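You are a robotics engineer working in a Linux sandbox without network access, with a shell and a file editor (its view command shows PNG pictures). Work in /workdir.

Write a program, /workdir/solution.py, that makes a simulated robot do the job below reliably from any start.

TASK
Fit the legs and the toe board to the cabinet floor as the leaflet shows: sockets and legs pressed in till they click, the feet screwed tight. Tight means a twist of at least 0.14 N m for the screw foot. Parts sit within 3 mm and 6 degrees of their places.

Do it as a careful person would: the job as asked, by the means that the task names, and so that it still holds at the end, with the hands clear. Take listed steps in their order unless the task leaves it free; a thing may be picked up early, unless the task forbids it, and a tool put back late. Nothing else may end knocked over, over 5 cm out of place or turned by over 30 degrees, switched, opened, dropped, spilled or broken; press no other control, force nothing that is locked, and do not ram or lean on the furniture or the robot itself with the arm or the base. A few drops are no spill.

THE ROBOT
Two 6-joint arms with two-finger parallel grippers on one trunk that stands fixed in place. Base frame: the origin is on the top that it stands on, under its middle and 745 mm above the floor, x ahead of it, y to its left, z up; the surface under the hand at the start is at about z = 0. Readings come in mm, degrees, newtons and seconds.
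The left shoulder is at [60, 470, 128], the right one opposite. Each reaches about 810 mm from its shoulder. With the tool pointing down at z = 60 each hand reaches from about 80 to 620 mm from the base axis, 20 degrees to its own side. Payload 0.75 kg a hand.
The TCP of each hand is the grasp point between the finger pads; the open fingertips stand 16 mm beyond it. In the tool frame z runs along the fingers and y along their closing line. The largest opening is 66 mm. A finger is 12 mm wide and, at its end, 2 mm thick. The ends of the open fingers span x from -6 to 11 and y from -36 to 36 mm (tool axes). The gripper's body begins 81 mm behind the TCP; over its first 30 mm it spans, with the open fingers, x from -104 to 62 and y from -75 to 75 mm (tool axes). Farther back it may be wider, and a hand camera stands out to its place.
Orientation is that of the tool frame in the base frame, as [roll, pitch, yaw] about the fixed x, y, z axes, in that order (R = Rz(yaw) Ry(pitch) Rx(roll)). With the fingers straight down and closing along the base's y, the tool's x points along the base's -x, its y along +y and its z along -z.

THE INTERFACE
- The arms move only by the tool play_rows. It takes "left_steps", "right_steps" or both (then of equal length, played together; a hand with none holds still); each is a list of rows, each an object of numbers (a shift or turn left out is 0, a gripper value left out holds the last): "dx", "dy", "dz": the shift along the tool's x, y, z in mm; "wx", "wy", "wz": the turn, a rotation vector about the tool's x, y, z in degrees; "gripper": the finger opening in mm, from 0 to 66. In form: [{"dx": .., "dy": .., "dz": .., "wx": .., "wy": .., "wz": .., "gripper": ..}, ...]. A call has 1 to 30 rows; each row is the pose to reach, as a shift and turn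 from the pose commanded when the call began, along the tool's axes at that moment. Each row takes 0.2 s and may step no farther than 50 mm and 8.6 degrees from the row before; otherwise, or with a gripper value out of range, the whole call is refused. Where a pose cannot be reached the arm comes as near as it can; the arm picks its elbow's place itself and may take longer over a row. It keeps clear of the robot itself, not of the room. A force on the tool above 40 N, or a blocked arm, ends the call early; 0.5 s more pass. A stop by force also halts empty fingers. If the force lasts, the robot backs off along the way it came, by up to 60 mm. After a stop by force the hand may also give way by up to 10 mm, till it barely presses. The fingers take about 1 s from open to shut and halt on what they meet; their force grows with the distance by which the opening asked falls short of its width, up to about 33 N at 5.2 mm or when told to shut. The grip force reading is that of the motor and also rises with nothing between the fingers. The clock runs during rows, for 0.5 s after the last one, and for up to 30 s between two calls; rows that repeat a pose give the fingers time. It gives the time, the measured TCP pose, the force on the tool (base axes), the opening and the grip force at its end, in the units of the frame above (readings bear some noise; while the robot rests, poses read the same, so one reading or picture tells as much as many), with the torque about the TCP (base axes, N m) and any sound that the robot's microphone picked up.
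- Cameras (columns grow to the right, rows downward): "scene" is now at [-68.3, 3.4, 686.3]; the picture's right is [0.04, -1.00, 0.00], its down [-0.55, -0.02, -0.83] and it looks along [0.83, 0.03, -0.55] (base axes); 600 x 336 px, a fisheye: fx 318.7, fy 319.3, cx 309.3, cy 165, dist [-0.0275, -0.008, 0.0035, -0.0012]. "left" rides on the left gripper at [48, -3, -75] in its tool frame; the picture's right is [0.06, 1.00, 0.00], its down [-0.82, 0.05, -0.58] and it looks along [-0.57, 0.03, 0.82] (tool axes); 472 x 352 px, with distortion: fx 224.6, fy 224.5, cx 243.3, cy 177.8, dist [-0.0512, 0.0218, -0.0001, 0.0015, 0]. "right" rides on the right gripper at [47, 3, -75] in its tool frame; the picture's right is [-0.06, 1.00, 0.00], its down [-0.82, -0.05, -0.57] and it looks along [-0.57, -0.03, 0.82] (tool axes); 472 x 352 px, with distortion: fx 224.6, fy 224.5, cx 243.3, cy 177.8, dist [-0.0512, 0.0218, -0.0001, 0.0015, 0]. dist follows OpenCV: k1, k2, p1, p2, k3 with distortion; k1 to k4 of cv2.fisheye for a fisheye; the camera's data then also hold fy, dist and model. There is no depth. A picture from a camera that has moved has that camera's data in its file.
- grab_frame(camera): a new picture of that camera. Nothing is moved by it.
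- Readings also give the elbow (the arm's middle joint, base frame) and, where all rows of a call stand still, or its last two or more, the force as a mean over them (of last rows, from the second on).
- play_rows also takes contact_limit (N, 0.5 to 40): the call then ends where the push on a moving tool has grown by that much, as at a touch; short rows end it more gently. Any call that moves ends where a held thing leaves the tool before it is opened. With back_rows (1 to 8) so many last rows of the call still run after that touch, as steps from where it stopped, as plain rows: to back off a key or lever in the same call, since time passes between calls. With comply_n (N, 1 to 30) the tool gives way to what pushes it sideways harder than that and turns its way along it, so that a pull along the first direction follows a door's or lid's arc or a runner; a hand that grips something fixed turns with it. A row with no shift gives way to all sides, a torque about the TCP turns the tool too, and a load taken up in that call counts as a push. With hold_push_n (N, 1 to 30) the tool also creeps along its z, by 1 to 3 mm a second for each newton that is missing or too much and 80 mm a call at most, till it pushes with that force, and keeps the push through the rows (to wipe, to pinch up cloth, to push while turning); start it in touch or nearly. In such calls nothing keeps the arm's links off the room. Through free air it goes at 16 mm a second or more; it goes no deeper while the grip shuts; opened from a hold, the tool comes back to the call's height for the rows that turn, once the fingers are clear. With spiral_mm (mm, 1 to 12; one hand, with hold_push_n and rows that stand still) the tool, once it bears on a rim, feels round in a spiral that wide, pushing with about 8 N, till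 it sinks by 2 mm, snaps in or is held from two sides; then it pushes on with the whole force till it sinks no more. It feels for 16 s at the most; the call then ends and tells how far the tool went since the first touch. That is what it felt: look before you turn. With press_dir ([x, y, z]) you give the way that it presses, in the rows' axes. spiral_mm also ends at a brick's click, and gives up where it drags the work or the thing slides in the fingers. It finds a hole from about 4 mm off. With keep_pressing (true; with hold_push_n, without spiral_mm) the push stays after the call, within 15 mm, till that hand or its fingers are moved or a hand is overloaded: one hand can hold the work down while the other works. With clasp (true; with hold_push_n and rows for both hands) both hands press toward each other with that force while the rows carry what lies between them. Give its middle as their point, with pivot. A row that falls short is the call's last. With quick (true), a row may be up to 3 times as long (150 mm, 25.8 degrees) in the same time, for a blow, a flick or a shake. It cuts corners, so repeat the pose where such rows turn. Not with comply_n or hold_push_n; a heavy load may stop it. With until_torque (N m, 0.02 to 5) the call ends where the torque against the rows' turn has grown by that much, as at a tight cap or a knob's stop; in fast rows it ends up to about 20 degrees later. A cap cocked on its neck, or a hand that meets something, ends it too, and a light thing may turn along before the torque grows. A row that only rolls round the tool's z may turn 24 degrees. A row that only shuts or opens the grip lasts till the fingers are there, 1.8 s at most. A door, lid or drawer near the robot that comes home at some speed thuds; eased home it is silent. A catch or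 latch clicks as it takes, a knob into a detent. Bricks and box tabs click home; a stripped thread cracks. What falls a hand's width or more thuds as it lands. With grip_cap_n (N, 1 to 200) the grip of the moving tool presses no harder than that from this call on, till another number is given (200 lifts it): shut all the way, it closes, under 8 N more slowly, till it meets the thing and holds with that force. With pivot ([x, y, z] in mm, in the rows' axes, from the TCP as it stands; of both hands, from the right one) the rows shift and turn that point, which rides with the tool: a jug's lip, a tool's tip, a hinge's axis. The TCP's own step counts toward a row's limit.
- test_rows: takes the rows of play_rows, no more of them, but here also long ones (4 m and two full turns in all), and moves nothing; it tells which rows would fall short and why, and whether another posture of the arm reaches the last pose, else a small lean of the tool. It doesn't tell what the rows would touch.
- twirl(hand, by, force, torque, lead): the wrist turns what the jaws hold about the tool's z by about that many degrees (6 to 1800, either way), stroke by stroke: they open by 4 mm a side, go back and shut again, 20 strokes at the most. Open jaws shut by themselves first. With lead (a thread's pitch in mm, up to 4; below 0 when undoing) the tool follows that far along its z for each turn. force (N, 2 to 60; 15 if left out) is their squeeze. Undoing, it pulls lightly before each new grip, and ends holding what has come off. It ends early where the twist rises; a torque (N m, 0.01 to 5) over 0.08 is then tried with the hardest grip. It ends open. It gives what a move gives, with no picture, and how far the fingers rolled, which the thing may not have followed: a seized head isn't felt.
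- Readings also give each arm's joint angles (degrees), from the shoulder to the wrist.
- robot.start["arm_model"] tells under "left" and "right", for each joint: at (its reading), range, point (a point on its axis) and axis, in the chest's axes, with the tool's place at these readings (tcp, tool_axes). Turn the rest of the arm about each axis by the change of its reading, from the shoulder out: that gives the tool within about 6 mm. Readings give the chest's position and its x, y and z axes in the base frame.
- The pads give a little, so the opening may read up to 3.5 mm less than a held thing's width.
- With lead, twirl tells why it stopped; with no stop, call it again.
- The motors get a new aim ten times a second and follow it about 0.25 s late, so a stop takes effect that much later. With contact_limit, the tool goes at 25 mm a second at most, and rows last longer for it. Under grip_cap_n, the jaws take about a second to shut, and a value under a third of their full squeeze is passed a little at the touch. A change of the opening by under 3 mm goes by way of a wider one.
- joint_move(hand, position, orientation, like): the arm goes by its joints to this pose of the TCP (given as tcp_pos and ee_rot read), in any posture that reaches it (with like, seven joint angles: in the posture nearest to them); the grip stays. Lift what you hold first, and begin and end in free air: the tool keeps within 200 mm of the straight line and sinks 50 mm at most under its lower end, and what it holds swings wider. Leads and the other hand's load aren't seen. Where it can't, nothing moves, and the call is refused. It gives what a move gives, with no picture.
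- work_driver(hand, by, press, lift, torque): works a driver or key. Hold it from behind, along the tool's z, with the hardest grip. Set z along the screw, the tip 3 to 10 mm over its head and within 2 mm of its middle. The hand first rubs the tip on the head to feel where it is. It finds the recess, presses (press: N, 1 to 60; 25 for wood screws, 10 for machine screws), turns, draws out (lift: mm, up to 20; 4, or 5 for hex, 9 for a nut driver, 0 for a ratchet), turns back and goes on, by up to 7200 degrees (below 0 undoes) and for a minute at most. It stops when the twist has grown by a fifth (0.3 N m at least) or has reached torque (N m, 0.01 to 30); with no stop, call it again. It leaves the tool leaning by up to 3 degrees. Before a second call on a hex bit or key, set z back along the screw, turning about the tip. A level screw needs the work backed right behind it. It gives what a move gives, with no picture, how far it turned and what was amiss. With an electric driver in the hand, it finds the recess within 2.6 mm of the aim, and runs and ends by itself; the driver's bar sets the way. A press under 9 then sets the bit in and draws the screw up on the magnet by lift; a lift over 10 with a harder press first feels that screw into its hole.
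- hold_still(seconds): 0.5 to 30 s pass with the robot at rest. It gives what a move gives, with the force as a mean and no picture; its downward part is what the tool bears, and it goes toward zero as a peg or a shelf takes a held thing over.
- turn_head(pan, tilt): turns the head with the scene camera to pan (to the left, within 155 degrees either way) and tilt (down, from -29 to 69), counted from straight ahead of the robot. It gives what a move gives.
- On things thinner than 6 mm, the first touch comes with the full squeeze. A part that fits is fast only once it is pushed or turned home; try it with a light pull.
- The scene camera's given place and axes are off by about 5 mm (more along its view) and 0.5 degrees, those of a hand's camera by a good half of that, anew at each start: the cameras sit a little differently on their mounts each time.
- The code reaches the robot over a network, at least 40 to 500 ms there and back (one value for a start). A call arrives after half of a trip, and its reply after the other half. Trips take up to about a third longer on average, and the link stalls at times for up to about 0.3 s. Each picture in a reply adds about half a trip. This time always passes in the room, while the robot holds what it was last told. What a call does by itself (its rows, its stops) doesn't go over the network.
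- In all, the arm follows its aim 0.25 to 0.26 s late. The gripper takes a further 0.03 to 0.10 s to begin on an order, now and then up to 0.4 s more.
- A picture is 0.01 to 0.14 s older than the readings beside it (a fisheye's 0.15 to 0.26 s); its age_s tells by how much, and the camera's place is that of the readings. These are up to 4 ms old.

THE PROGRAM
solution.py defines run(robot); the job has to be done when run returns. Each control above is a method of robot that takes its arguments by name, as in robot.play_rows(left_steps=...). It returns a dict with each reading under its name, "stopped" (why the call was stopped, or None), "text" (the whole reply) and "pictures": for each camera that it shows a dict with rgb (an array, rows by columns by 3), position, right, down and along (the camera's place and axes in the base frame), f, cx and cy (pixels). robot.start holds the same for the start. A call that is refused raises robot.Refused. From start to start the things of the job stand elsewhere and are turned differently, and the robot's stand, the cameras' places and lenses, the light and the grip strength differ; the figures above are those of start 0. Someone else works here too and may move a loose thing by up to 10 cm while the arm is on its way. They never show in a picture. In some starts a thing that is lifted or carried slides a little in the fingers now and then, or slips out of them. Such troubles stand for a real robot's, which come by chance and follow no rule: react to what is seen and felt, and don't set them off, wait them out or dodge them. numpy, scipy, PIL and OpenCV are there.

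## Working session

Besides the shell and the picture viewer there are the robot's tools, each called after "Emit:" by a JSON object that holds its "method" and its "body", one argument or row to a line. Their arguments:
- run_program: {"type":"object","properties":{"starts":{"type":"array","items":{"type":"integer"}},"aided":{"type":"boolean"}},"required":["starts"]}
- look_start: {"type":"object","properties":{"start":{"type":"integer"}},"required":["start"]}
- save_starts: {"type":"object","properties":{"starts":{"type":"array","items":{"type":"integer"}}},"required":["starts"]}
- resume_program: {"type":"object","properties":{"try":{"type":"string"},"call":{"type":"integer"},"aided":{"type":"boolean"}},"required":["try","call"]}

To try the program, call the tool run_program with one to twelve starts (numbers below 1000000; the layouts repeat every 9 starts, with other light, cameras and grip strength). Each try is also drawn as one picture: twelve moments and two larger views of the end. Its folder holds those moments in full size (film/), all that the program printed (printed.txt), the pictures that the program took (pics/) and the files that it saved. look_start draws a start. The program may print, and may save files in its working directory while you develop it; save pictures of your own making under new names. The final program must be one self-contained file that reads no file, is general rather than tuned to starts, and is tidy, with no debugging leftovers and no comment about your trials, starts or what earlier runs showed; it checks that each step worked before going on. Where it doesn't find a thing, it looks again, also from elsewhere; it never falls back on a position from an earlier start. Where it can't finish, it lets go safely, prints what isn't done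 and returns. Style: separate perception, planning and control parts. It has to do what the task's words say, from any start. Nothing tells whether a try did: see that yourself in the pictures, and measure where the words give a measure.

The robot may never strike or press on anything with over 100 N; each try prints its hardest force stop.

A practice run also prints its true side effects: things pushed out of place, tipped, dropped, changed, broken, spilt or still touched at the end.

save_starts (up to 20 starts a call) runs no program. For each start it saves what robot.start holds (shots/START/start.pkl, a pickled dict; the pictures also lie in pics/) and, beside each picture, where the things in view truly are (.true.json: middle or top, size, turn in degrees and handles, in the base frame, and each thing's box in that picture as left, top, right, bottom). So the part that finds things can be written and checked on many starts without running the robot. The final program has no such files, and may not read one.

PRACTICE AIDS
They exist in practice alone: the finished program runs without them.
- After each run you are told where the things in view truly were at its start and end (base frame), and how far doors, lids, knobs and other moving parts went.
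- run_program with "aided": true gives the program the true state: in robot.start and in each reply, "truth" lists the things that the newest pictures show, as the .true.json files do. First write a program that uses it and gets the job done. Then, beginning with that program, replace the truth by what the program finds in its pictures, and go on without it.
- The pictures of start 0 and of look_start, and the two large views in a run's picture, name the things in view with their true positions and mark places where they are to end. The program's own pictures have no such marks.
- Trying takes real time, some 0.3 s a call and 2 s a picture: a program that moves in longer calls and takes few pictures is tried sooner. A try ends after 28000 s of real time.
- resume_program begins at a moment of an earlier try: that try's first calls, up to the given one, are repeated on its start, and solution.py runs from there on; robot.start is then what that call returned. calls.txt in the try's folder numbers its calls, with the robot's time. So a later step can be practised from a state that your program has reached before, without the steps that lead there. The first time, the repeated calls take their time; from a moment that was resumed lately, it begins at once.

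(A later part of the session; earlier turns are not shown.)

```bash
cd /workdir; cat src/i_skills.py
```

```text
# ======================================================================================
# Control: moving about and looking
# ======================================================================================

EASEL_AREA = ((100, -500), (400, 500))
LOOSENESS = {"socket": spread(0.6, (1, 1, 0)), "leg": spread(0.6, (1.2, 1.2, 0)), "clip": spread(0.8, (1, 1, 2)),
             "foot": spread(0.8, (0.8, 0.8, 0)), "board": spread((0.8, 2, 0.4), (0.1, 0.5, 0.5))}


class Scout:
    """Moves the arms through free air, and keeps the scene up to date with the cameras."""

    def __init__(self, robot):
        self.robot, self.scene, self.parked, self.searches = robot, Scene(), set(), 0
        self.arms = {hand: Arm(robot, hand) for hand in ("right", "left")}
        self.planner = Planner(self.scene, {hand: arm.chain for hand, arm in self.arms.items()},
                               {hand: arm.camera for hand, arm in self.arms.items()})

    # ----- free moves -----

    def go(self, arm, goal, opening=None, lowest=0.0):
        if not arm.in_step:
            arm.resync()
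        load = [] if arm.load is None else [apply(arm.hold, arm.load.shape.skin)]
        width = arm.opening if opening is None else max(opening, arm.opening)
        path = self.planner.route(arm.hand, arm.q, goal, width, self.scene.things(arm.load), load, lowest)
        self.parked.discard(arm.hand)
        last = np.linspace(path[-2] if len(path) > 1 else arm.q, path[-1], 3)[1:]
        arm.follow([*path[:-1], *last], opening, rest=2)

    def park(self, arm, lowest=0.0):
        if arm.hand not in self.parked:
            azimuth = math.radians(15) * np.sign(arm.chain.shoulder[1])
            point = arm.chain.shoulder * [1, 1, 0] + rot_z(azimuth) @ [340, 0, 240]
            self.go(arm, leaning(point, azimuth, math.radians(15)), lowest=lowest)
            self.parked.add(arm.hand)

    def use(self, hand):
        """The arm of that hand, with the other one out of its way."""
        for other in self.arms.values():
            if other.hand != hand:
                self.park(other)
        return self.arms[hand]

    # ----- looking with the head -----

    def head_view(self, pan, tilt):
        self.robot.turn_head(pan=float(pan), tilt=float(np.clip(tilt, -29, 69)))
        self.robot.hold_still(seconds=0.5)
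        view = View(self.robot.grab_frame(camera="scene")["pictures"]["scene"])
        for arm in self.arms.values():
            middles, radii = arm_balls(arm.chain, arm.q, arm.opening)
            view.hide(np.vstack([middles, arm.chain.shoulder - 60 * UP]), np.r_[radii + 20, 120])
        return view

    def glance(self, pan=0.0, tilt=0.0):
        """Finds the easel in a head picture and drops the loose parts that are gone. Gives a finder for the picture."""
        scene = self.scene
        toward = scene.frame[:3, 3] - self.robot.start["pictures"]["scene"]["position"]
        view = self.head_view(math.degrees(math.atan2(toward[1], toward[0])) + pan,
                              math.degrees(math.atan2(-toward[2], np.hypot(*toward[:2]))) + 7 + tilt)
        Fit(view, scene.things(), np.diag(spread(10, 0.8) ** 2), wanted=scene.landmarks()).solve(2000)
        finder = Finder(view, scene.jig, list(scene.fitted.values()))
        scene.easels = finder.find({"easel": 1}, EASEL_AREA, [(easel.kind, easel.T) for easel in scene.easels]) or scene.easels
        scene.parts = list(scene.fitted.values()) + finder.confirmed(scene.loose())
        return finder

    def survey(self):
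        """Finds the jig, the leaflet's easel and the parts that stand as supplied."""
        scene = self.scene
        for arm in self.arms.values():
            self.park(arm, lowest=310)
        views = (self.head_view(pan, tilt) for tilt in (55, 40) for pan in (0, 30, -30))
        frame = next((T for T in map(find_panel, views) if T is not None), None)
        if frame is None:
            raise Trouble("the panel is not to be seen")
        scene.jig = jig_at(frame)
        for pan, tilt in ((0, 0), (12, 6), (-12, -6)):
            if scene.missing() or not any(easel.support > 0.6 for easel in scene.easels):
                finder = self.glance(pan, tilt)
                scene.parts += finder.find(scene.missing(), scene.work_area())

    def take_stock(self):
        """Checks the loose things from the head, and searches with the hands for those that are missing."""
        scene = self.scene
        for arm in self.arms.values():
            self.park(arm, lowest=170)
        finder = self.glance()
        spare = {kind: count + 1 for kind, count in scene.missing().items()}
        hints = finder.find(spare, scene.work_area(), scene.vacancies())
        scene.parts += [hint for hint in hints if hint.kind == "board" and hint.support > 0.6][:1]
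        places = [hint.middle for hint in hints if hint not in scene.parts] + scene.hiding_places()
        queue, doubtful = [(place, self.searches) for place in places], []
        while queue and scene.missing():
            place, side = queue.pop(0)
            for part in self.examine(place, side):
                if part.support > SURE:
                    scene.admit(part)
                elif part.support > SEEN:
                    doubtful.append(part)
                    if side == self.searches:
                        queue.insert(0, (part.middle, side + 1))
        for part in sorted(doubtful, key=lambda part: -part.support):
            scene.admit(part)
        self.searches += 1

    # ----- looking with a hand -----

    def calibrate(self, hand):
        """Shows the hand camera the jig from several sides, to learn where the fingers truly are."""
        arm, side = self.use(hand), np.sign(self.arms[hand].chain.shoulder[1])
        tour = [((-100, 230, 170), -15, 0), ((-80, 140, 140), 45, 8), ((10, 150, 130), -30, 32), ((-40, 50, 110), 10, 42),
                ((-60, 260, 150), 20, 15), ((40, 230, 140), 0, 30), ((-90, 180, 150), -40, 5)]
        views = []
        for point, azimuth, tilt in tour:
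            point = apply(self.scene.frame, np.multiply(point, [1, side, 1]))
            azimuth = math.atan2(*(point - arm.chain.shoulder)[1::-1]) + side * math.radians(azimuth)
            goal = leaning(point, azimuth, math.radians(tilt))
            if len(views) < 4 and np.isfinite(effort(arm.chain, goal[None], OPEN, self.scene.things())[0]):
                self.go(arm, goal, OPEN, lowest=0 if views else 220)
                fit = arm.look(self.scene, draws=4000)
                if fit.support() > 0.4:
                    views.append((fit.view, arm.opening))
                    arm.set_mount(fit_mount(views, arm.read_mount))
        if len(views) < 3:
            raise Trouble(f"the {hand} hand's camera does not recognise the jig")

    def examine(self, place, side):
        """Looks closely round a place, from the side with that number. Gives what looks like a missing part."""
        scene = self.scene
        ring = place + np.array([rot_z(angle) @ (40 * AHEAD + 10 * UP) for angle in np.arange(0, 6.2, 0.5)])
        views = self.planner.viewpoints(ring, idle=self.parked)[:3]
        if not views:
            return []
        hand, tool = views[side % len(views)]
        self.go(self.use(hand), tool, OPEN, lowest=130)
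        finder = Finder(self.arms[hand].look(scene).view, scene.jig, scene.easels + scene.parts)
        found = finder.find(scene.missing(), (place[:2] - 100, place[:2] + 100), scene.vacancies())
        for part in found:
            unsettle(finder.view, finder.things, part)
            part.doubt = spread(2.5, 3)
        return found

    def spot(self, arm, part, doubt=None, starts=()):
        """Refits a part that the fingers do not hold, if need be from other starts. Tells whether it was seen."""
        before, part.doubt = part.T, part.doubt if doubt is None else doubt
        second_opinion(arm.look(self.scene, [part], 1500), part, (2.5 * part.doubt, [before, *starts]))
        if part.support > SEEN:
            part.doubt = np.minimum(part.doubt, spread(1.5, 2))
        else:
            part.T = before
        return part.support > SEEN

    def expect(self, arm, part, doubt=None):
        """Refits a part. One that is loose and is not seen is given up for lost."""
        if not self.spot(arm, part, doubt) and part in self.scene.loose():
            self.scene.forget(part)
            raise Trouble(f"the {part.kind} is not to be seen at {part.p.round()}")

    def inspect(self, arm, hosts=()):
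        """Refits the part in the fingers, together with those it is to go into. Tells whether it was seen."""
        part = arm.load
        part.T, part.doubt = arm.T @ arm.hold, spread(1.5, 2.5)
        for host in hosts:
            host.doubt = LOOSENESS[host.kind]
        fit = arm.look(self.scene, [part, *hosts])
        sunk = [shifted(arm.T @ arm.hold, -depth * UP) for depth in range(4, HANDLING[part.kind].slide + 1, 4)]
        swung = [arm.T @ turned(arm.hold, rot(angle * LEFT), PAD) for angle in np.arange(-0.6, 0.7, 0.2)]
        second_opinion(fit, part, (spread(2, 2.5), sunk), (spread(4, 5), swung + sunk[1::2]))
        if part.support > SEEN:
            arm.hold = inverse(arm.T) @ part.T
        return part.support > SEEN

    def regard(self, part):
        """Goes where a hand camera has a good view of a fitted part, and refits it."""
        before, sightings = part.T, []
        dragged = [before @ pose(R=rot_z(-turn)) for turn in np.arange(0.25, 6.1, 0.25) if part.kind == "clip"]
        for hand, tool in self.planner.viewpoints(part.skin, part, self.parked)[:3]:
            self.go(self.use(hand), tool, OPEN)
            part.T = before
            self.spot(self.arms[hand], part, LOOSENESS[part.kind] * 2, dragged)
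            sightings.append((part.support - 0.1 * abs(turn_to(part, before)), part.T))
            if sightings[-1][0] > 0.5:
                break
        support, part.T = max(sightings, key=lambda sighting: sighting[0], default=(0, before))
        if support <= SEEN:
            part.T = before
            raise Trouble(f"the {part.kind} is not to be seen in its place")


# ======================================================================================
# Control: carrying, putting in and screwing
# ======================================================================================

CLICKING, CLICKS = ("socket", "leg"), ("snap", "click")
MOST_TRIM = 4.0                    # mm by which a pressing hand is steered sideways
FOOT_WIDTH = 46.0
SPINNING, TIGHTENING = 4.0, 22.0   # N down on a foot; with the harder push its leg turns along only at about 0.25 N m
SHORT_STROKE = math.radians(40)    # under the harder push, with which a sideways pull would pop the leg out of its catch
OVERTURN = np.radians([135, 255])  # the least and the most by which a foot is turned beyond its thread's expected end
FELT = 0.06                        # N m; the joints' friction hides the rest of a tight foot's twist


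class Worker(Scout):
    """The skills of the hands. Each checks its outcome and raises Trouble if that is wrong."""

    # ----- taking and letting go -----

    def take_hold(self, move):
        """Goes over a part, finds it and grips it. Gives the arm."""
        arm, part, handling = self.use(move.hand), move.part, HANDLING[move.part.kind]
        for _ in range(3):
            expected = part.p.copy()
            self.go(arm, shifted(part.T @ move.grasp.T, handling.rise * UP), move.grasp.opening)
            self.expect(arm, part)
            if np.linalg.norm(part.p - expected) < 7:
                break
        goal = part.T @ move.grasp.T
        arm.glide(shifted(goal, 2 * UP))
        arm.settle(goal, 1.3, 1.8)
        hold = inverse(arm.T) @ part.T
        arm.shut()
        if arm.opening < EMPTY:
            raise Trouble(f"the fingers missed the {part.kind}")
        hold[1, 3] -= apply(hold @ move.grasp.T, PAD)[1]
        arm.load, arm.hold, arm.sounds = part, hold, []
        return arm

    def pick(self, move):
        arm = self.take_hold(move)
        arm.glide(shifted(arm.T, HANDLING[move.part.kind].rise * UP), 8, rest=0)
        return arm

    def release(self, arm):
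        rise = HANDLING[arm.load.kind].rise
        arm.relax()
        T = arm.T
        arm.open()
        arm.glide(shifted(T, rise * UP), rest=2)

    def placing(self, arm, target):
        """The tool's pose with the held part at the target. The part may sit so askew that the hand has no room there."""
        goal = target @ inverse(arm.hold)
        if clearance(*arm_balls(arm.chain, arm.postures([goal])[0], arm.opening), self.scene.things(arm.load)) < -1:
            raise Trouble(f"the {arm.load.kind} sits askew in the fingers")
        return goal

    def put_down(self, arm, target):
        """Sets the held part on a flat top."""
        part = arm.load
        self.go(arm, shifted(target, HANDLING[part.kind].slide * UP) @ inverse(arm.hold))
        self.inspect(arm)
        goal = self.placing(arm, target)
        arm.glide(shifted(goal, 4 * UP), 5)
        arm.bear(shifted(goal, -1.0 * UP), 1.0, 4)
        if part.p[2] > target[2, 3] + 1.5:
            arm.bear(shifted(goal, -2.0 * UP), 3.0)
        rest = shifted(target, (part.p - target[:3, 3]) * [1, 1, 0])
        self.release(arm)
        part.T = settled(part.kind, rest)
        self.expect(arm, part, resting_doubt(part.kind, part.T, 3))

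    def free_hand(self, arm):
        """Sets down what a hand still holds, and draws the hand up, open."""
        part = arm.load
        if part is not None and arm.opening < EMPTY:
            self.scene.forget(part)
        elif part in self.scene.free() and not arm.heard(*CLICKS):
            with contextlib.suppress(Trouble):
                arm.glide(shifted(arm.T, 15 * UP))
            with contextlib.suppress(Trouble):
                self.put_down(arm, self.planner.resting_place(arm.hand, part, Grasp(inverse(arm.hold), arm.spread)))
            if arm.load is not None:
                depth = next((d for d in range(0, 400, 2) if clearance(part.skin - d * UP, 0, self.scene.things(part)) < 2), 0)
                with contextlib.suppress(Trouble):
                    arm.glide(shifted(arm.T, -depth * UP), 6)
                self.scene.forget(part)
        if arm.opening < arm.spread - 3:
            arm.load = None
            arm.relax()
            arm.open()
        with contextlib.suppress(Trouble):
            arm.glide(shifted(arm.T, 35 * UP))

    def free_hands(self):
        for arm in self.arms.values():
            if arm.hand not in self.parked:
                self.free_hand(arm)

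    # ----- putting in -----

    def hover(self, arm, T, hosts):
        self.go(arm, T @ inverse(arm.hold))
        if not self.inspect(arm, hosts):
            raise Trouble(f"the {arm.load.kind} is not to be seen in the fingers")

    def feel_in(self, arm, target, hosts):
        """Brings the held part over its seat and lowers it, a little to each side in turn, till it enters."""
        part, handling = arm.load, HANDLING[arm.load.kind]
        toward = rot_z(math.atan2(*(target[:3, 3] - arm.chain.shoulder)[1::-1]))
        for attempt, offset in enumerate([(0, 0)] * 3 + [(1.5, 0), (-1.5, 0), (0, 1.5), (0, -1.5), (2.8, 0), (-2.8, 0)]):
            if attempt in (0, 2, 5):
                self.hover(arm, shifted(target, (handling.entry + handling.slide) * UP), hosts)
            goal = self.placing(arm, shifted(lined_up(target, hosts), toward @ [*offset, 0]))
            ready = shifted(goal, (handling.entry + 3) * UP)
            arm.glide(ready, 5)
            arm.settle(ready, 0.9, 2.0, apply(arm.hold, handling.tip * UP))
            arm.bear(shifted(goal, (handling.entry - 6) * UP), 2, 4)
            if part.p[2] - target[2, 3] < handling.entry - 1.8 or arm.heard(*CLICKS):
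                return
            arm.glide(shifted(ready, 6 * UP), 5, rest=0)
        raise Trouble(f"the {part.kind} does not go in")

    def slide_in(self, arm, target, hosts):
        """Sets the board on the channels' low outer walls and slides it to the high inner ones, where it drops in."""
        part, entry, slide = arm.load, HANDLING["board"].entry, HANDLING["board"].slide

        def at(across, height):
            return shifted(lined_up(target, hosts), self.scene.frame[:3, :3] @ [across, 0, entry + height]) @ inverse(arm.hold)

        for inward in (4, 5.5, 3, 7):
            self.hover(arm, at(-4, slide) @ arm.hold, hosts)
            arm.glide(at(-4, 6), 5)
            arm.settle(at(-4, 6), 1.5, 3.0, arm.hold[:3, 3])
            arm.bear(at(-4, -1), 1)
            corners = [at(-4, -3), at(inward, -4), at(inward - 1, -11), at(0, -16)]
            arm.follow([q for a, b in zip(corners, corners[1:]) for q in arm.line(a, b, 2)], force=np.zeros(3))
            if part.p[2] - target[2, 3] < entry - 5:
                return
            arm.glide(at(-2, slide), 5)
        raise Trouble("the board does not go in")

    def steer(self, arm, target):
        """Turns and shifts a held part that has entered its seat till it is right over the target."""
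        start = arm.T @ arm.hold
        twist = gap(target, start) * [1, 1, 0, 1, 1, 1]
        count = 2 + int(np.linalg.norm(twist[3:]) / 0.08)
        poses = [nudged(start, twist * (i + 1) / count) @ inverse(arm.hold) for i in range(count)]
        arm.follow(arm.postures(poses), force=np.zeros(3))

    def press(self, arm, goal):
        """Presses the held part down, harder and harder till it clicks. Tells whether it did."""
        trim = np.zeros(3)
        for push in (3, 8, 14, 20, 26, 31, 34):
            if arm.heard(*CLICKS):
                break
            arm.bear(shifted(goal, trim), push)
            trim -= (apply(arm.T, PAD) - apply(goal, PAD)) * [0.8, 0.8, 0]
            trim *= MOST_TRIM / max(np.linalg.norm(trim), MOST_TRIM)
        return arm.heard(*CLICKS)

    def lower(self, arm, goal):
        """Slides the held part down to the goal."""
        trim, depth = np.zeros(3), max((arm.T - goal)[2, 3], 0)
        for height in np.linspace(depth, 0, 2 + int(depth / 14))[1:]:
            arm.bear(shifted(goal, trim + height * UP), 1.0)
            trim -= (apply(arm.T, PAD) - apply(goal, PAD)) * [0.5, 0.5, 0]
        for push in (3, 6, 12):
            if (arm.T - goal)[2, 3] > 2.5:
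                arm.bear(shifted(goal, trim), push)

    def bring_home(self, arm, target, hole):
        """Pushes a held part that has entered its seat to the target, lets go and looks at it."""
        part, scene, goal = arm.load, self.scene, target @ inverse(arm.hold)
        if part.kind not in CLICKING:
            self.lower(arm, goal)
        elif self.press(arm, goal):
            scene.fitted[part.kind, hole], arm.hold = part, inverse(arm.T) @ target
        self.release(arm)
        part.T = pose((*target[:2, 3], max(target[2, 3], part.p[2] - 2)), target[:3, :3])
        self.expect(arm, part, spread(1.5, (1.5, 1.5, 0 if part.kind in ROUND else 4)))
        if part in scene.loose() and part.p[2] - target[2, 3] > (1.8 if part.kind in CLICKING else 3):
            raise Trouble(f"the {part.kind} stands too high")
        scene.fitted[part.kind, hole] = part

    def put_in(self, arm, target, hole):
        kind = arm.load.kind
        hosts = self.scene.hosts(kind, hole)
        if kind == "board":
            self.slide_in(arm, target, hosts)
            target = lined_up(target, hosts)
        else:
            self.feel_in(arm, target, hosts)
        self.bring_home(arm, target, hole)

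    def reseat(self, part, seat, hole):
        """Grips a part that has entered its seat, and brings it home."""
        move = self.planner.nudge(part, seat)
        arm = self.take_hold(move)
        self.steer(arm, move.target)
        self.bring_home(arm, move.target, hole)

    # ----- screwing -----

    def sweep(self, arm, centre, tilt, start, end, sink=0.0, force=None):
        """Swings the tool round an upright axis through the centre, so slowly that the heavy joints keep up."""
        shares = np.linspace(0, 1, 100)
        path = arm.postures([leaning(centre - sink * share * UP, start + (end - start) * share, tilt) for share in shares])
        pace = np.abs(np.diff(path[:, :3], axis=0)).max(1) / math.radians(4.0 if force is None else 2.0)
        rows = np.cumsum(np.r_[0, np.maximum(pace, abs(end - start) * shares[1] / math.radians(7.8))])
        count = math.ceil(rows[-1] + 1e-6)
        arm.follow(path[np.searchsorted(rows, np.r_[1:count, count - 0.3, count] * rows[-1] / count - 1e-9)], force=force)

    def grip_foot(self, arm, T):
        arm.settle(T, 2.0, 2.5, tries=3)
        arm.shut()
        if abs(arm.opening - FOOT_WIDTH) > 5:
            raise Trouble(f"the fingers shut to {arm.opening:.0f} mm on the foot")

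    def spin(self, arm, centre, tilt, start, end, angle):
        """Turns the foot by an angle in long strokes under a light push, down to the centre. The tool begins and ends at end."""
        while angle > 0.2:
            span, here = min(start - end, angle), centre + PITCH * angle / (2 * math.pi) * UP
            self.sweep(arm, here, tilt, end, end + span)
            self.grip_foot(arm, leaning(here, end + span, tilt))
            self.sweep(arm, here, tilt, end + span, end, PITCH * span / (2 * math.pi), -SPINNING * UP)
            arm.relax()
            arm.open()
            angle -= span

    def wrench(self, arm, centre, tilt, end, gripping=True):
        """One short stroke under a hard push, or the same motion with open fingers. Gives the twist at its end."""
        start = end + SHORT_STROKE
        self.sweep(arm, centre, tilt, end, start)
        if gripping:
            self.grip_foot(arm, leaning(centre, start, tilt))
        arm.wrench(stiff_swing(arm.chain, centre, tilt, start, end), TIGHTENING * gripping)
        twist = arm.twist()
        if gripping:
            arm.relax()
            arm.open()
        return twist

    def screw(self, foot, seat):
        """Spins a foot down in long strokes, then tightens it in short ones till its twist is felt twice running."""
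        hand, tilt, start, end = self.planner.strokes(foot, seat)
        arm, handling = self.use(hand), HANDLING["foot"]
        down = shifted(seat, (TIGHT_SEAT - handling.seat) * UP)
        heights = [shifted(down, turns * PITCH * UP) for turns in range(4)]
        self.go(arm, leaning(apply(seat, (handling.pinch + 22) * UP), end + 0.35, tilt), handling.opening)
        if not self.spot(arm, foot, spread(2, (1.5, 1.5, 0)), heights):
            self.scene.forget(foot)
            raise Trouble("the foot is not to be seen on its leg")
        turns, centre = max(foot.p[2] - down[2, 3], 0) / PITCH, apply(down, handling.pinch * UP)
        left, last_bit = (2 * math.pi * TURNS, 0.7) if turns > TURNS - 0.5 else (2 * math.pi * turns, 2.0)
        arm.glide(leaning(centre + PITCH * turns * UP, end + 0.35, tilt), 6)
        self.sweep(arm, centre + PITCH * turns * UP, tilt, end + 0.35, end)
        self.spin(arm, centre, tilt, start, end, left - last_bit)
        toward = math.atan2(*(centre - arm.chain.shoulder)[1::-1])
        short_end = np.clip(toward - SHORT_STROKE / 2, end, max(start - SHORT_STROKE, end))
        self.sweep(arm, centre, tilt, end, short_end)
        slack, left, felt = np.mean([self.wrench(arm, centre, tilt, short_end, False) for _ in range(2)]), min(left, last_bit), []
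        while left > -OVERTURN[int(felt[-2:] != [True, True])]:
            felt.append(bool(self.wrench(arm, centre, tilt, short_end) > slack + FELT))
            left -= SHORT_STROKE
        arm.glide(shifted(arm.T, 25 * UP), rest=2)
        foot.T = down
        if not self.spot(arm, foot, spread(2, (1.5, 1.5, 0)), heights) or foot.p[2] > down[2, 3] + 1.8:
            raise Trouble("the foot is not seen to be down on its leg")
        if not any(felt[-3:]):
            raise Trouble("the foot is not felt to be tight")
```

```bash
cd /workdir; cat dev/trace.py; cat runs/022_start756/printed.txt | head -50; grep -n "" runs/022_start756/trace.txt | cut -c1-230 | tail -120
```

```text
# ---- tracing ----
ROB = [None]; DEPTH = [0]
def now(): return ROB[0].t
def true_of(th):
    """aided: the true origin, yaw and tilt of the part nearest to th, in the program's world"""
    r = ROB[0]; word = {'clip': 'clip', 'socket': 'socket', 'leg': 'cabinet leg', 'foot': 'foot', 'board': 'board'}.get(th.kind)
    c = [t for t in (r.truth or []) if word and word in t['name']]
    if not c or not getattr(r, 'job', None) or not r.job.scene.jig: return ''
    B = pose((520, 70, 30)) @ inverse(r.job.scene.frame); m = apply(B, th.middle)
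    t = min(c, key=lambda t: np.linalg.norm(np.array(t['centre']) - m))
    return f"est-true {(m - t['centre']).round(1)} true {t['centre']} y{t['yaw']} t{t['tilt']}"
def wp(p):
    j = ROB[0].job
    return (apply(pose((520, 70, 30)) @ inverse(j.scene.frame), p) if j.scene.jig else np.asarray(p)).round(1)
def say(*a):
    with open('trace.txt', 'a') as f: f.write(f'{ROB[0].n:4d} {now():5.0f} ' + ' ' * DEPTH[0] + ' '.join(str(x) for x in a) + '\n')
def trace(cls, name, before=None, after=None):
    f = getattr(cls, name)
    def g(s, *a, **k):
        if before: say(name, before(s, *a, **k))
        DEPTH[0] += 1
        try: r = f(s, *a, **k)
        except Trouble as e:
            DEPTH[0] -= 1
            if not getattr(e, 'told', 0): say('!!', name, type(e).__name__, e); e.told = 1
            raise
        DEPTH[0] -= 1
        if after:
            text = after(s, r, *a, **k)
            if not (isinstance(text, str) and text == ''): say(name + '>', text)
        return r
    setattr(cls, name, g)
def pd(th): return f"{th.kind} {wp(th.p)} lean {np.degrees(th.T[:2, 2]).round(1)}" + ('' if th.kind in ROUND else f" yaw {math.degrees(yaw_of(inverse(ROB[0].job.scene.frame) @ th.T)):.1f}")
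def look_after(s, fit, scene, free=(), draws=0):
    shot(ROB[0], fit)
    ROB[0].log.append((ROB[0].n, 'state', {}, dict(hand=s.hand, cam=fit.view.T, tool=s.T, mount=s.mount, opening=s.opening, W=[(t.kind, t.T.copy()) for t in scene.things()], free=[scene.things().index(t) for t in free])))
    return f"{s.hand[0]} {tw(fit.state[:6]).round(1)} sup {fit.support():.2f}/{len(fit.matched)} " + ' | '.join(f"{pd(t)} {fit.support(t):.2f}/{(fit.edges.owner == fit.things.index(t)).sum()} {true_of(t)}" for t in free)
def tool_desc(arm, T):
    d = T[:3, 3] - arm.chain.shoulder
    return f"tilt {math.degrees(math.acos(-T[2, 2])):.0f} daz {math.degrees(wrap(math.atan2(T[1, 1], T[0, 1]) - math.pi / 2 - math.atan2(d[1], d[0]))):.0f}"
trace(Arm, 'look', None, look_after)
trace(Arm, 'settle', None, lambda s, r, goal, a, h, point=PAD, **k: (apply(s.T, point) - apply(goal, point)).round(1))
trace(Arm, 'bear', None, lambda s, r, goal, push, *a: f"{push} miss {(apply(s.T, PAD) - apply(goal, PAD)).round(1)} z {s.load.p[2] if s.load else 0:.1f} F {s.force} w {s.opening} {s.sounds}")
trace(Arm, 'resync', None, lambda s, r: s.in_step)
trace(Worker, 'take_hold', lambda s, m: f"{m.hand} cost {m.cost:.1f} {pd(m.part)} {tool_desc(s.arms[m.hand], m.part.T @ m.grasp.T)} pad {apply(m.grasp.T, PAD).round()} op {m.grasp.opening}", lambda s, arm, m: f"w {arm.opening} miss {(apply(arm.T, PAD) - apply(m.part.T @ m.grasp.T, PAD)).round(1)}")
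trace(Worker, 'put_down', lambda s, arm, T: f"{wp(T[:3, 3])} z-axis {T[:3, 2].round(1)} {tool_desc(arm, T @ inverse(arm.hold))}")
trace(Worker, 'put_in', lambda s, arm, T, h: f"{wp(T[:3, 3])} {tool_desc(arm, T @ inverse(arm.hold))}")
trace(Worker, 'reseat', lambda s, part, T, h: pd(part))
trace(Worker, 'free_hand', lambda s, arm: f"{arm.hand} {arm.load and pd(arm.load)} w {arm.opening}")
trace(Worker, 'screw', lambda s, foot, seat: pd(foot))
trace(Scout, 'regard', lambda s, part: pd(part), lambda s, r, part: f"{pd(part)} {part.support:.2f} {true_of(part)}")
trace(Scout, 'examine', lambda s, place, side: f"{wp(place)} {side}", lambda s, r, place, side: ' | '.join(f"{pd(p)} z{p.T[2, 2]:.2f} {p.support:.2f} {true_of(p)}" for p in r))
trace(Scout, 'take_stock', None, lambda s, r: f"missing {s.scene.missing()} last {pd(s.scene.parts[-1])} {s.scene.parts[-1].support:.2f}")
trace(Scout, 'glance', None, lambda s, r, *a: (cv2.imwrite(f'fit_{ROB[0].n:04d}.jpg', draw(r.view, Fit(r.view, s.scene.things(), wanted=s.scene.easels + s.scene.parts).solve())[:, :, ::-1]), f"easel {[(wp(e.p), round(e.support, 2)) for e in s.scene.easels]} missing {s.scene.missing()}")[1])
trace(Scout, 'survey', None, lambda s, r: f"{s.scene.frame[:3, 3].round()} missing {s.scene.missing()}")
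trace(Scout, 'calibrate', None, lambda s, r, h: tw(gap(s.arms[h].mount, s.arms[h].read_mount)))
trace(Finder, 'find', None, lambda s, r, wanted, area, seats=None: '' if seats is None else [f"{pd(t)} z{t.T[2, 2]:.2f} sup {t.support:.2f}" for t in r])
_second = second_opinion
def second_opinion(fit, thing, *trials):
    T = thing.T; _second(fit, thing, *trials)
    if thing.T is not T: say('  second opinion', pd(thing), f'{thing.support:.2f}', true_of(thing))
def stroke_after(s, r, arm, centre, tilt, end, gripping=True):
    o = f"{np.degrees([tilt, end]).round()} grip {int(gripping)} twist {r:.2f} miss {(apply(arm.T, PAD) - centre).round(1)} {arm.sounds}"
    if ROB[0].truth and getattr(ROB[0], 'spy', 0):
        o += stack(arm, centre)
    return o
trace(Worker, 'wrench', None, stroke_after)
trace(Arm, 'wrench', None, lambda s, r, path, push: f"miss {(apply(s.T, PAD) - apply(s.chain.tool(path[-1]), PAD)).round(1)} F {s.force} M {s.moment} tw {s.twist():.2f}")
trace(Worker, 'spin', lambda s, arm, c, *a: np.degrees(a).round(), lambda s, r, arm, c, *a: f"miss {(apply(arm.T, PAD) - c).round(1)} {arm.sounds}")
trace(Worker, 'slide_in', None, lambda s, r, arm, *a: pd(arm.load))
for _v in ('fit', 'tighten', 'align'): trace(Job, _v, lambda s, k, h: f'==== {k} {h}', lambda s, r, k, h: checkpoint(ROB[0], s, f'{k} {h}') or 'ok')
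def start_no(): return int(_os.getcwd().rsplit('start', 1)[1].split('_')[0])
def new_job(robot):
    ROB[0] = robot; robot.job = Job(robot); return robot.job
def resume_job(robot, fn, call=None):
    ROB[0] = robot; job = robot.job = restore(robot, '/workdir/runs/' + fn)
    if call is not None:
        robot.n = call
        for arm in job.worker.arms.values():
            arm.take(robot.start); arm.aim = arm.q.copy(); arm.in_step = False
    robot.truth = robot.start.get('truth'); robot.t = robot.start.get('time_s', 0)
    return job
def stack(arm, centre):
    r = ROB[0]; r.grab_frame(camera=arm.hand)
    d = {t['name'].split()[-1][:3]: t for t in r.truth if np.hypot(*(np.array(t['centre']) - wp(centre))[:2]) < 25}
    y = lambda k: d[k]['yaw'] if k in d else float('nan')
    return f"leg {y('leg'):.0f} foot-leg {(y('foo') - y('leg') + 180) % 360 - 180:.0f} leg-soc {(y('leg') - y('soc') + 180) % 360 - 180:.0f} clip {y('cli'):.0f} foot {d.get('foo', {}).get('centre')}"
margin A 3 -2 True
trouble: the foot is not felt to be tight
trouble: the foot is not felt to be tight
trouble: the foot is not felt to be tight
time up
cpu 32 time 1501.4 calls 681
240: 484  1094  fit ==== foot 2
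241: 484  1094  fit> ok
242: 484  1094  screw foot [604.8 175.2 103.9] lean [-0.1  0.3]
243: 486  1099   look> l [-0.1 -0.  -0.2  0.  -0.  -0. ] sup 0.84/303 foot [604.9 175.1 104. ] lean [-0.   0.2] 0.85/110 est-true [ 0.9  0.1 -0.4] true [604.0, 175.0, 102.0] y-154.0 t0
244: 488  1104   spin [  48.   31.  -89. -115.]
245: 488  1104   spin> miss [-0.7 -0.6  0.2] ['pop']
246: 491  1114    wrench> miss [0.4 2.4 0.1] F [-5.   0.8  1.1] M [ 0.   -0.21  0.11] tw 0.13
247: 492  1114   wrench> [ 48. -49.] grip 0 twist 0.13 miss [0.4 2.4 0.1] ['pop']leg -128 foot-leg -26 leg-soc 95 clip nan foot [604.0, 175.0, 102.0]
248: 494  1120    wrench> miss [-1.   1.3 -1.9] F [-6.2  2.5  0.2] M [ 0.05 -0.11  0.01] tw 0.03
249: 495  1120   wrench> [ 48. -49.] grip 0 twist 0.03 miss [-1.   1.2 -1.8] ['pop']leg -128 foot-leg -26 leg-soc 95 clip nan foot [604.0, 175.0, 102.0]
250: 496  1123    settle> [-0.7 -0.3  0.1]
251: 498  1129    wrench> miss [-1.8  0.9 -0.7] F [-9.   5.4 22.1] M [ 0.08 -0.14  0.15] tw 0.17
252: 501  1132   wrench> [ 48. -49.] grip 1 twist 0.17 miss [-0.9  1.3  0.6] ['pop']leg -167 foot-leg -26 leg-soc 57 clip nan foot [605.0, 175.0, 102.0]
253: 502  1135    settle> [-0.3 -0.2  0.3]
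254: 504  1140    wrench> miss [-2.   1.7 -1. ] F [-6.6  3.6 22.7] M [ 0.08 -0.12  0.15] tw 0.16
255: 507  1143   wrench> [ 48. -49.] grip 1 twist 0.16 miss [-1.7  1.5  0.7] ['pop']leg 153 foot-leg -25 leg-soc 17 clip nan foot [604.0, 175.0, 103.0]
256: 508  1146    settle> [-1.  -0.4  1.1]
257: 510  1152    wrench> miss [-1.9  1.7 -1.8] F [-6.4  3.1 20.5] M [ 0.03 -0.09  0.11] tw 0.12
258: 513  1155   wrench> [ 48. -49.] grip 1 twist 0.12 miss [-2.2  1.5 -0.9] ['pop']leg 112 foot-leg -25 leg-soc -23 clip nan foot [604.0, 175.0, 102.0]
259: 514  1158    settle> [-0.2 -0.4  0.7]
260: 516  1164    wrench> miss [-1.9  0.3  0. ] F [-3.4  0.9 22.4] M [-0.04 -0.18  0.11] tw 0.12
261: 519  1166   wrench> [ 48. -49.] grip 1 twist 0.12 miss [-0.6  0.2  1.1] ['pop']leg 73 foot-leg -26 leg-soc -62 clip nan foot [604.0, 175.0, 102.0]
262: 520  1170    settle> [-0.   0.1 -0. ]
263: 522  1175    wrench> miss [-1.6  0.5 -1. ] F [-5.4  1.8 21.7] M [ 0.05 -0.06  0.1 ] tw 0.11
264: 525  1178   wrench> [ 48. -49.] grip 1 twist 0.11 miss [-0.6  0.6  0.2] ['pop']leg 32 foot-leg -26 leg-soc -102 clip nan foot [604.0, 175.0, 102.0]
265: 526  1181    settle> [-1.2 -0.6  0.9]
266: 528  1186    wrench> miss [-2.   0.6  0.5] F [-7.1  3.  22.3] M [ 0.1  -0.08  0.09] tw 0.11
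267: 531  1190   wrench> [ 48. -49.] grip 1 twist 0.11 miss [-0.8  0.8  1.6] ['pop']leg -8 foot-leg -26 leg-soc -141 clip nan foot [604.0, 175.0, 102.0]
268: 532  1192    settle> [-0.5 -1.5  0.9]
269: 534  1198    wrench> miss [-0.8  0.1  0.8] F [-3.7  1.7 22.6] M [ 0.09 -0.08  0.06] tw 0.07
270: 537  1201   wrench> [ 48. -49.] grip 1 twist 0.07 miss [0.8 0.2 3. ] ['pop']leg -49 foot-leg -26 leg-soc 179 clip nan foot [604.0, 176.0, 103.0]
271: 539  1204   look> l [ 0.  -0.1 -0.  -0.   0.   0. ] sup 0.76/254 foot [604.7 175.6 105.1] lean [-0.   0.3] 0.73/100 est-true [ 0.7 -0.4 -0.3] true [604.0, 176.0, 103.0] y-75.0 t0
272: 539  1204  !! screw Trouble the foot is not felt to be tight
273: 539  1204 free_hand left None w 63.6
274: 544  1213   find> ['easel [174.6  24.5   0.1] lean [ 0. -0.] yaw -0.4 z1.00 sup 0.74']
275: 544  1213  glance> easel [(array([174.6,  24.5,   0.1]), np.float64(0.74))] missing {}
276: 544  1213  find> []
277: 544  1213 take_stock> missing {} last leg [403.2 278.5  12. ] lean [ 0. -0.] 0.53
278: 544  1213 tighten ==== foot 2
279: 544  1213  fit ==== foot 2
280: 544  1213  fit> ok
281: 544  1213  screw foot [604.7 175.6 105.1] lean [-0.   0.3]
282: 546  1219   look> l [ 0.1 -0.1 -0.1  0.  -0.1 -0. ] sup 0.82/298 foot [604.9 175.5 105.1] lean [0.1 0.3] 0.81/108 est-true [ 0.9 -0.5 -0.3] true [604.0, 176.0, 103.0] y-75.0 t0
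283: 548  1224   spin [ 48.  31. -89. -45.]
284: 548  1224   spin> miss [-1.3 -1.2  1.3] ['pop']
285: 551  1234    wrench> miss [-0.9  0.8 -0.4] F [-3.1  1.6  1.6] M [ 0.04 -0.19  0.05] tw 0.06
286: 552  1234   wrench> [ 48. -49.] grip 0 twist 0.06 miss [-0.9  0.7 -0.4] ['pop']leg -49 foot-leg -26 leg-soc 179 clip nan foot [604.0, 176.0, 103.0]
287: 554  1240    wrench> miss [-1.3  0.6 -0.4] F [-6.5  2.1  0.7] M [ 0.02 -0.23  0.1 ] tw 0.12
288: 555  1240   wrench> [ 48. -49.] grip 0 twist 0.12 miss [-1.4  0.6 -0.4] ['pop']leg -49 foot-leg -26 leg-soc 179 clip nan foot [604.0, 176.0, 103.0]
289: 556  1243    settle> [-0.4  0.2  0.5]
290: 558  1249    wrench> miss [-2.3  1.1 -1.4] F [-5.8  2.  21.8] M [ 0.07 -0.02  0.05] tw 0.07
291: 561  1252   wrench> [ 48. -49.] grip 1 twist 0.07 miss [-1.8  1.8 -0.8] ['pop']leg -90 foot-leg -26 leg-soc 138 clip nan foot [604.0, 175.0, 102.0]
292: 562  1254    settle> [-0.6  0.5 -0. ]
293: 564  1260    wrench> miss [-2.1  2.  -0.6] F [-7.3  2.9 22.5] M [ 0.13 -0.11  0.1 ] tw 0.12
294: 567  1263   wrench> [ 48. -49.] grip 1 twist 0.12 miss [-0.8  2.3  2.1] ['pop']leg -129 foot-leg -26 leg-soc 100 clip nan foot [605.0, 175.0, 103.0]
295: 568  1266    settle> [ 1.  -0.7  0.3]
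296: 570  1271    wrench> miss [-2.1  1.  -2.3] F [-6.4  2.1 22.2] M [ 0.01 -0.09  0.12] tw 0.14
297: 573  1275   wrench> [ 48. -49.] grip 1 twist 0.14 miss [-1.6  2.1 -1.8] ['pop']leg -170 foot-leg -26 leg-soc 60 clip nan foot [604.0, 175.0, 103.0]
298: 574  1278    settle> [0.1 0.5 0. ]
299: 576  1283    wrench> miss [-1.7  0.7 -2.3] F [-2.7  1.2 20.6] M [ 0.06 -0.01 -0.02] tw -0.01
300: 579  1286   wrench> [ 48. -49.] grip 1 twist -0.01 miss [-0.6  1.6 -1.2] ['pop']leg 149 foot-leg -25 leg-soc 20 clip nan foot [604.0, 175.0, 102.0]
301: 580  1289    settle> [-0.5 -0.2 -0.3]
302: 582  1294    wrench> miss [-1.8  0.7 -1.5] F [-7.2  4.3 21.7] M [ 0.   -0.22  0.18] tw 0.19
303: 585  1297   wrench> [ 48. -49.] grip 1 twist 0.19 miss [-2.1  0.5 -0.4] ['pop']leg 109 foot-leg -26 leg-soc -19 clip nan foot [604.0, 175.0, 102.0]
304: 586  1300    settle> [-1.2  0.8 -0.2]
305: 588  1305    wrench> miss [-1.9  2.3 -0.4] F [-4.7  1.5 21.5] M [ 0.11 -0.12  0.1 ] tw 0.11
306: 591  1308   wrench> [ 48. -49.] grip 1 twist 0.11 miss [0.  2.  2.2] ['pop']leg 68 foot-leg -26 leg-soc -59 clip nan foot [604.0, 175.0, 102.0]
307: 592  1311    settle> [-0.4 -0.4 -0.5]
308: 594  1317    wrench> miss [-1.9  1.2 -1.7] F [-9.   3.2 23. ] M [ 0.07 -0.06  0.14] tw 0.16
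309: 597  1320   wrench> [ 48. -49.] grip 1 twist 0.16 miss [-0.3  1.4 -0.5] ['pop']leg 29 foot-leg -26 leg-soc -98 clip nan foot [605.0, 175.0, 102.0]
310: 598  1323    settle> [-1.  -0.3 -0.1]
311: 600  1329    wrench> miss [-1.9  1.5 -0.6] F [-3.3  2.3 22.6] M [ 0.14  0.06 -0.03] tw -0.02
312: 603  1332   wrench> [ 48. -49.] grip 1 twist -0.02 miss [-1.7  0.7  1. ] ['pop']leg -11 foot-leg -26 leg-soc -137 clip nan foot [604.0, 175.0, 102.0]
313: 604  1335    settle> [-0.7  0.3  0. ]
314: 606  1340    wrench> miss [-2.1  1.6 -0.6] F [-7.7  2.7 21.7] M [ 0.12 -0.09  0.09] tw 0.11
315: 609  1343   wrench> [ 48. -49.] grip 1 twist 0.11 miss [-1.8  2.7  0. ] ['pop']leg -50 foot-leg -26 leg-soc -175 clip nan foot [604.0, 175.0, 102.0]
316: 611  1346   look> l [-0.2 -0.  -0.  -0.   0.   0. ] sup 0.82/255 foot [604.7 175.5 104. ] lean [0.  0.3] 0.75/98 est-true [ 0.7  0.4 -0.4] true [604.0, 175.0, 102.0] y-76.0 t0
317: 611  1346 tighten> ok
318: 613  1351 settle> [-0.4  0.2 -0.6]
319: 615  1356 wrench> miss [-0.9 -0.1 -1.7] F [-7.3  3.  23.8] M [ 0.02 -0.08  0.1 ] tw 0.12
320: 615  1356 MARGIN E 2 2 Fr -7.8 tw 0.12 []
321: 618  1362 settle> [-0.7 -0.4  0.7]
322: 620  1367 wrench> miss [-2.7  1.6  0.3] F [-2.3  0.5 22.4] M [ 0.11 -0.08  0.13] tw 0.14
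323: 620  1367 MARGIN E 2 -2 Fr -2.3 tw 0.14 []
324: 623  1373 settle> [ 0.4 -0.7  0.7]
325: 625  1378 wrench> miss [ 1.2 -1.4 -1.9] F [-3.8  1.6 23.5] M [0.07 0.02 0.1 ] tw 0.11
326: 625  1378 MARGIN E 2 3 Fr -4.1 tw 0.11 []
327: 628  1384 settle> [-0.2 -0.3  0. ]
328: 630  1389 wrench> miss [-4.2  3.6 -0.4] F [-5.6  3.4 22.9] M [ 0.07 -0.07  0.15] tw 0.16
329: 630  1389 MARGIN E 2 -3 Fr -6.5 tw 0.16 []
330: 633  1395 settle> [-1.   0.1 -0.4]
331: 635  1400 wrench> miss [ 1.4 -0.5 -1.8] F [-5.1  3.5 22.4] M [ 0.08 -0.09  0.13] tw 0.14
332: 635  1400 MARGIN E 2 4 Fr -6.2 tw 0.14 []
333: 638  1406 settle> [-0.4 -1.2 -0.2]
334: 640  1411 wrench> miss [-4.4  3.9 -0.7] F [-4.5  1.2 22.8] M [ 0.08 -0.06  0.17] tw 0.18
335: 640  1411 MARGIN E 2 -4 Fr -4.5 tw 0.18 []
336: 643  1417 settle> [-0.6  0.5  0.3]
337: 645  1422 wrench> miss [ 1.2 -0.8 -2.2] F [-11.9   5.4  22.6] M [0.09 0.   0.14] tw 0.17
338: 645  1422 MARGIN E 2 5 Fr -13.0 tw 0.17 []
339: 648  1428 settle> [-0.4  0.2 -0.2]
340: 650  1433 wrench> miss [-4.7  3.9 -0.3] F [-2.7  1.2 22.4] M [ 0.09 -0.08  0.18] tw 0.19
341: 650  1433 MARGIN E 2 -5 Fr -2.9 tw 0.19 []
342: 653  1438 settle> [-0.6  0.3 -0.6]
343: 655  1444 wrench> miss [ 2.5 -1.7 -2.8] F [-9.   5.1 21.9] M [0.08 0.04 0.1 ] tw 0.12
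344: 655  1444 MARGIN E 2 6 Fr -10.3 tw 0.12 []
345: 658  1449 settle> [0.2 0.4 1.4]
346: 660  1455 wrench> miss [-6.3  7.   0.5] F [-9.1  4.3 23.6] M [ 0.02 -0.08  0.15] tw 0.17
347: 660  1455 MARGIN E 2 -6 Fr -10.0 tw 0.17 []
348: 663  1461 settle> [-0.5 -0.6  0.2]
349: 665  1466 wrench> miss [ 2.8 -2.6 -1.5] F [-11.2   5.7  23.2] M [ 0.05 -0.05  0.17] tw 0.20
350: 665  1466 MARGIN E 2 7 Fr -12.6 tw 0.2 []
351: 668  1472 settle> [ 0.  -0.4 -0.1]
352: 670  1477 wrench> miss [-6.8  7.   0.8] F [-7.3  1.9 22.7] M [-0.01 -0.19  0.22] tw 0.24
353: 670  1477 MARGIN E 2 -7 Fr -7.3 tw 0.24 []
354: 673  1483 settle> [ 0.1  0.1 -0.4]
355: 675  1488 wrench> miss [ 4.6 -4.8 -3.3] F [-8.4  3.8 22.9] M [0.05 0.12 0.15] tw 0.17
356: 675  1488 MARGIN E 2 8 Fr -9.2 tw 0.17 []
357: 678  1494 settle> [ 0.  -0.4  0. ]
358: 680  1500 wrench> miss [-6.2  6.8 -0.8] F [-3.5  2.8 22.6] M [ 0.08 -0.14  0.17] tw 0.17
359: 680  1500 MARGIN E 2 -8 Fr -4.4 tw 0.17 []
```

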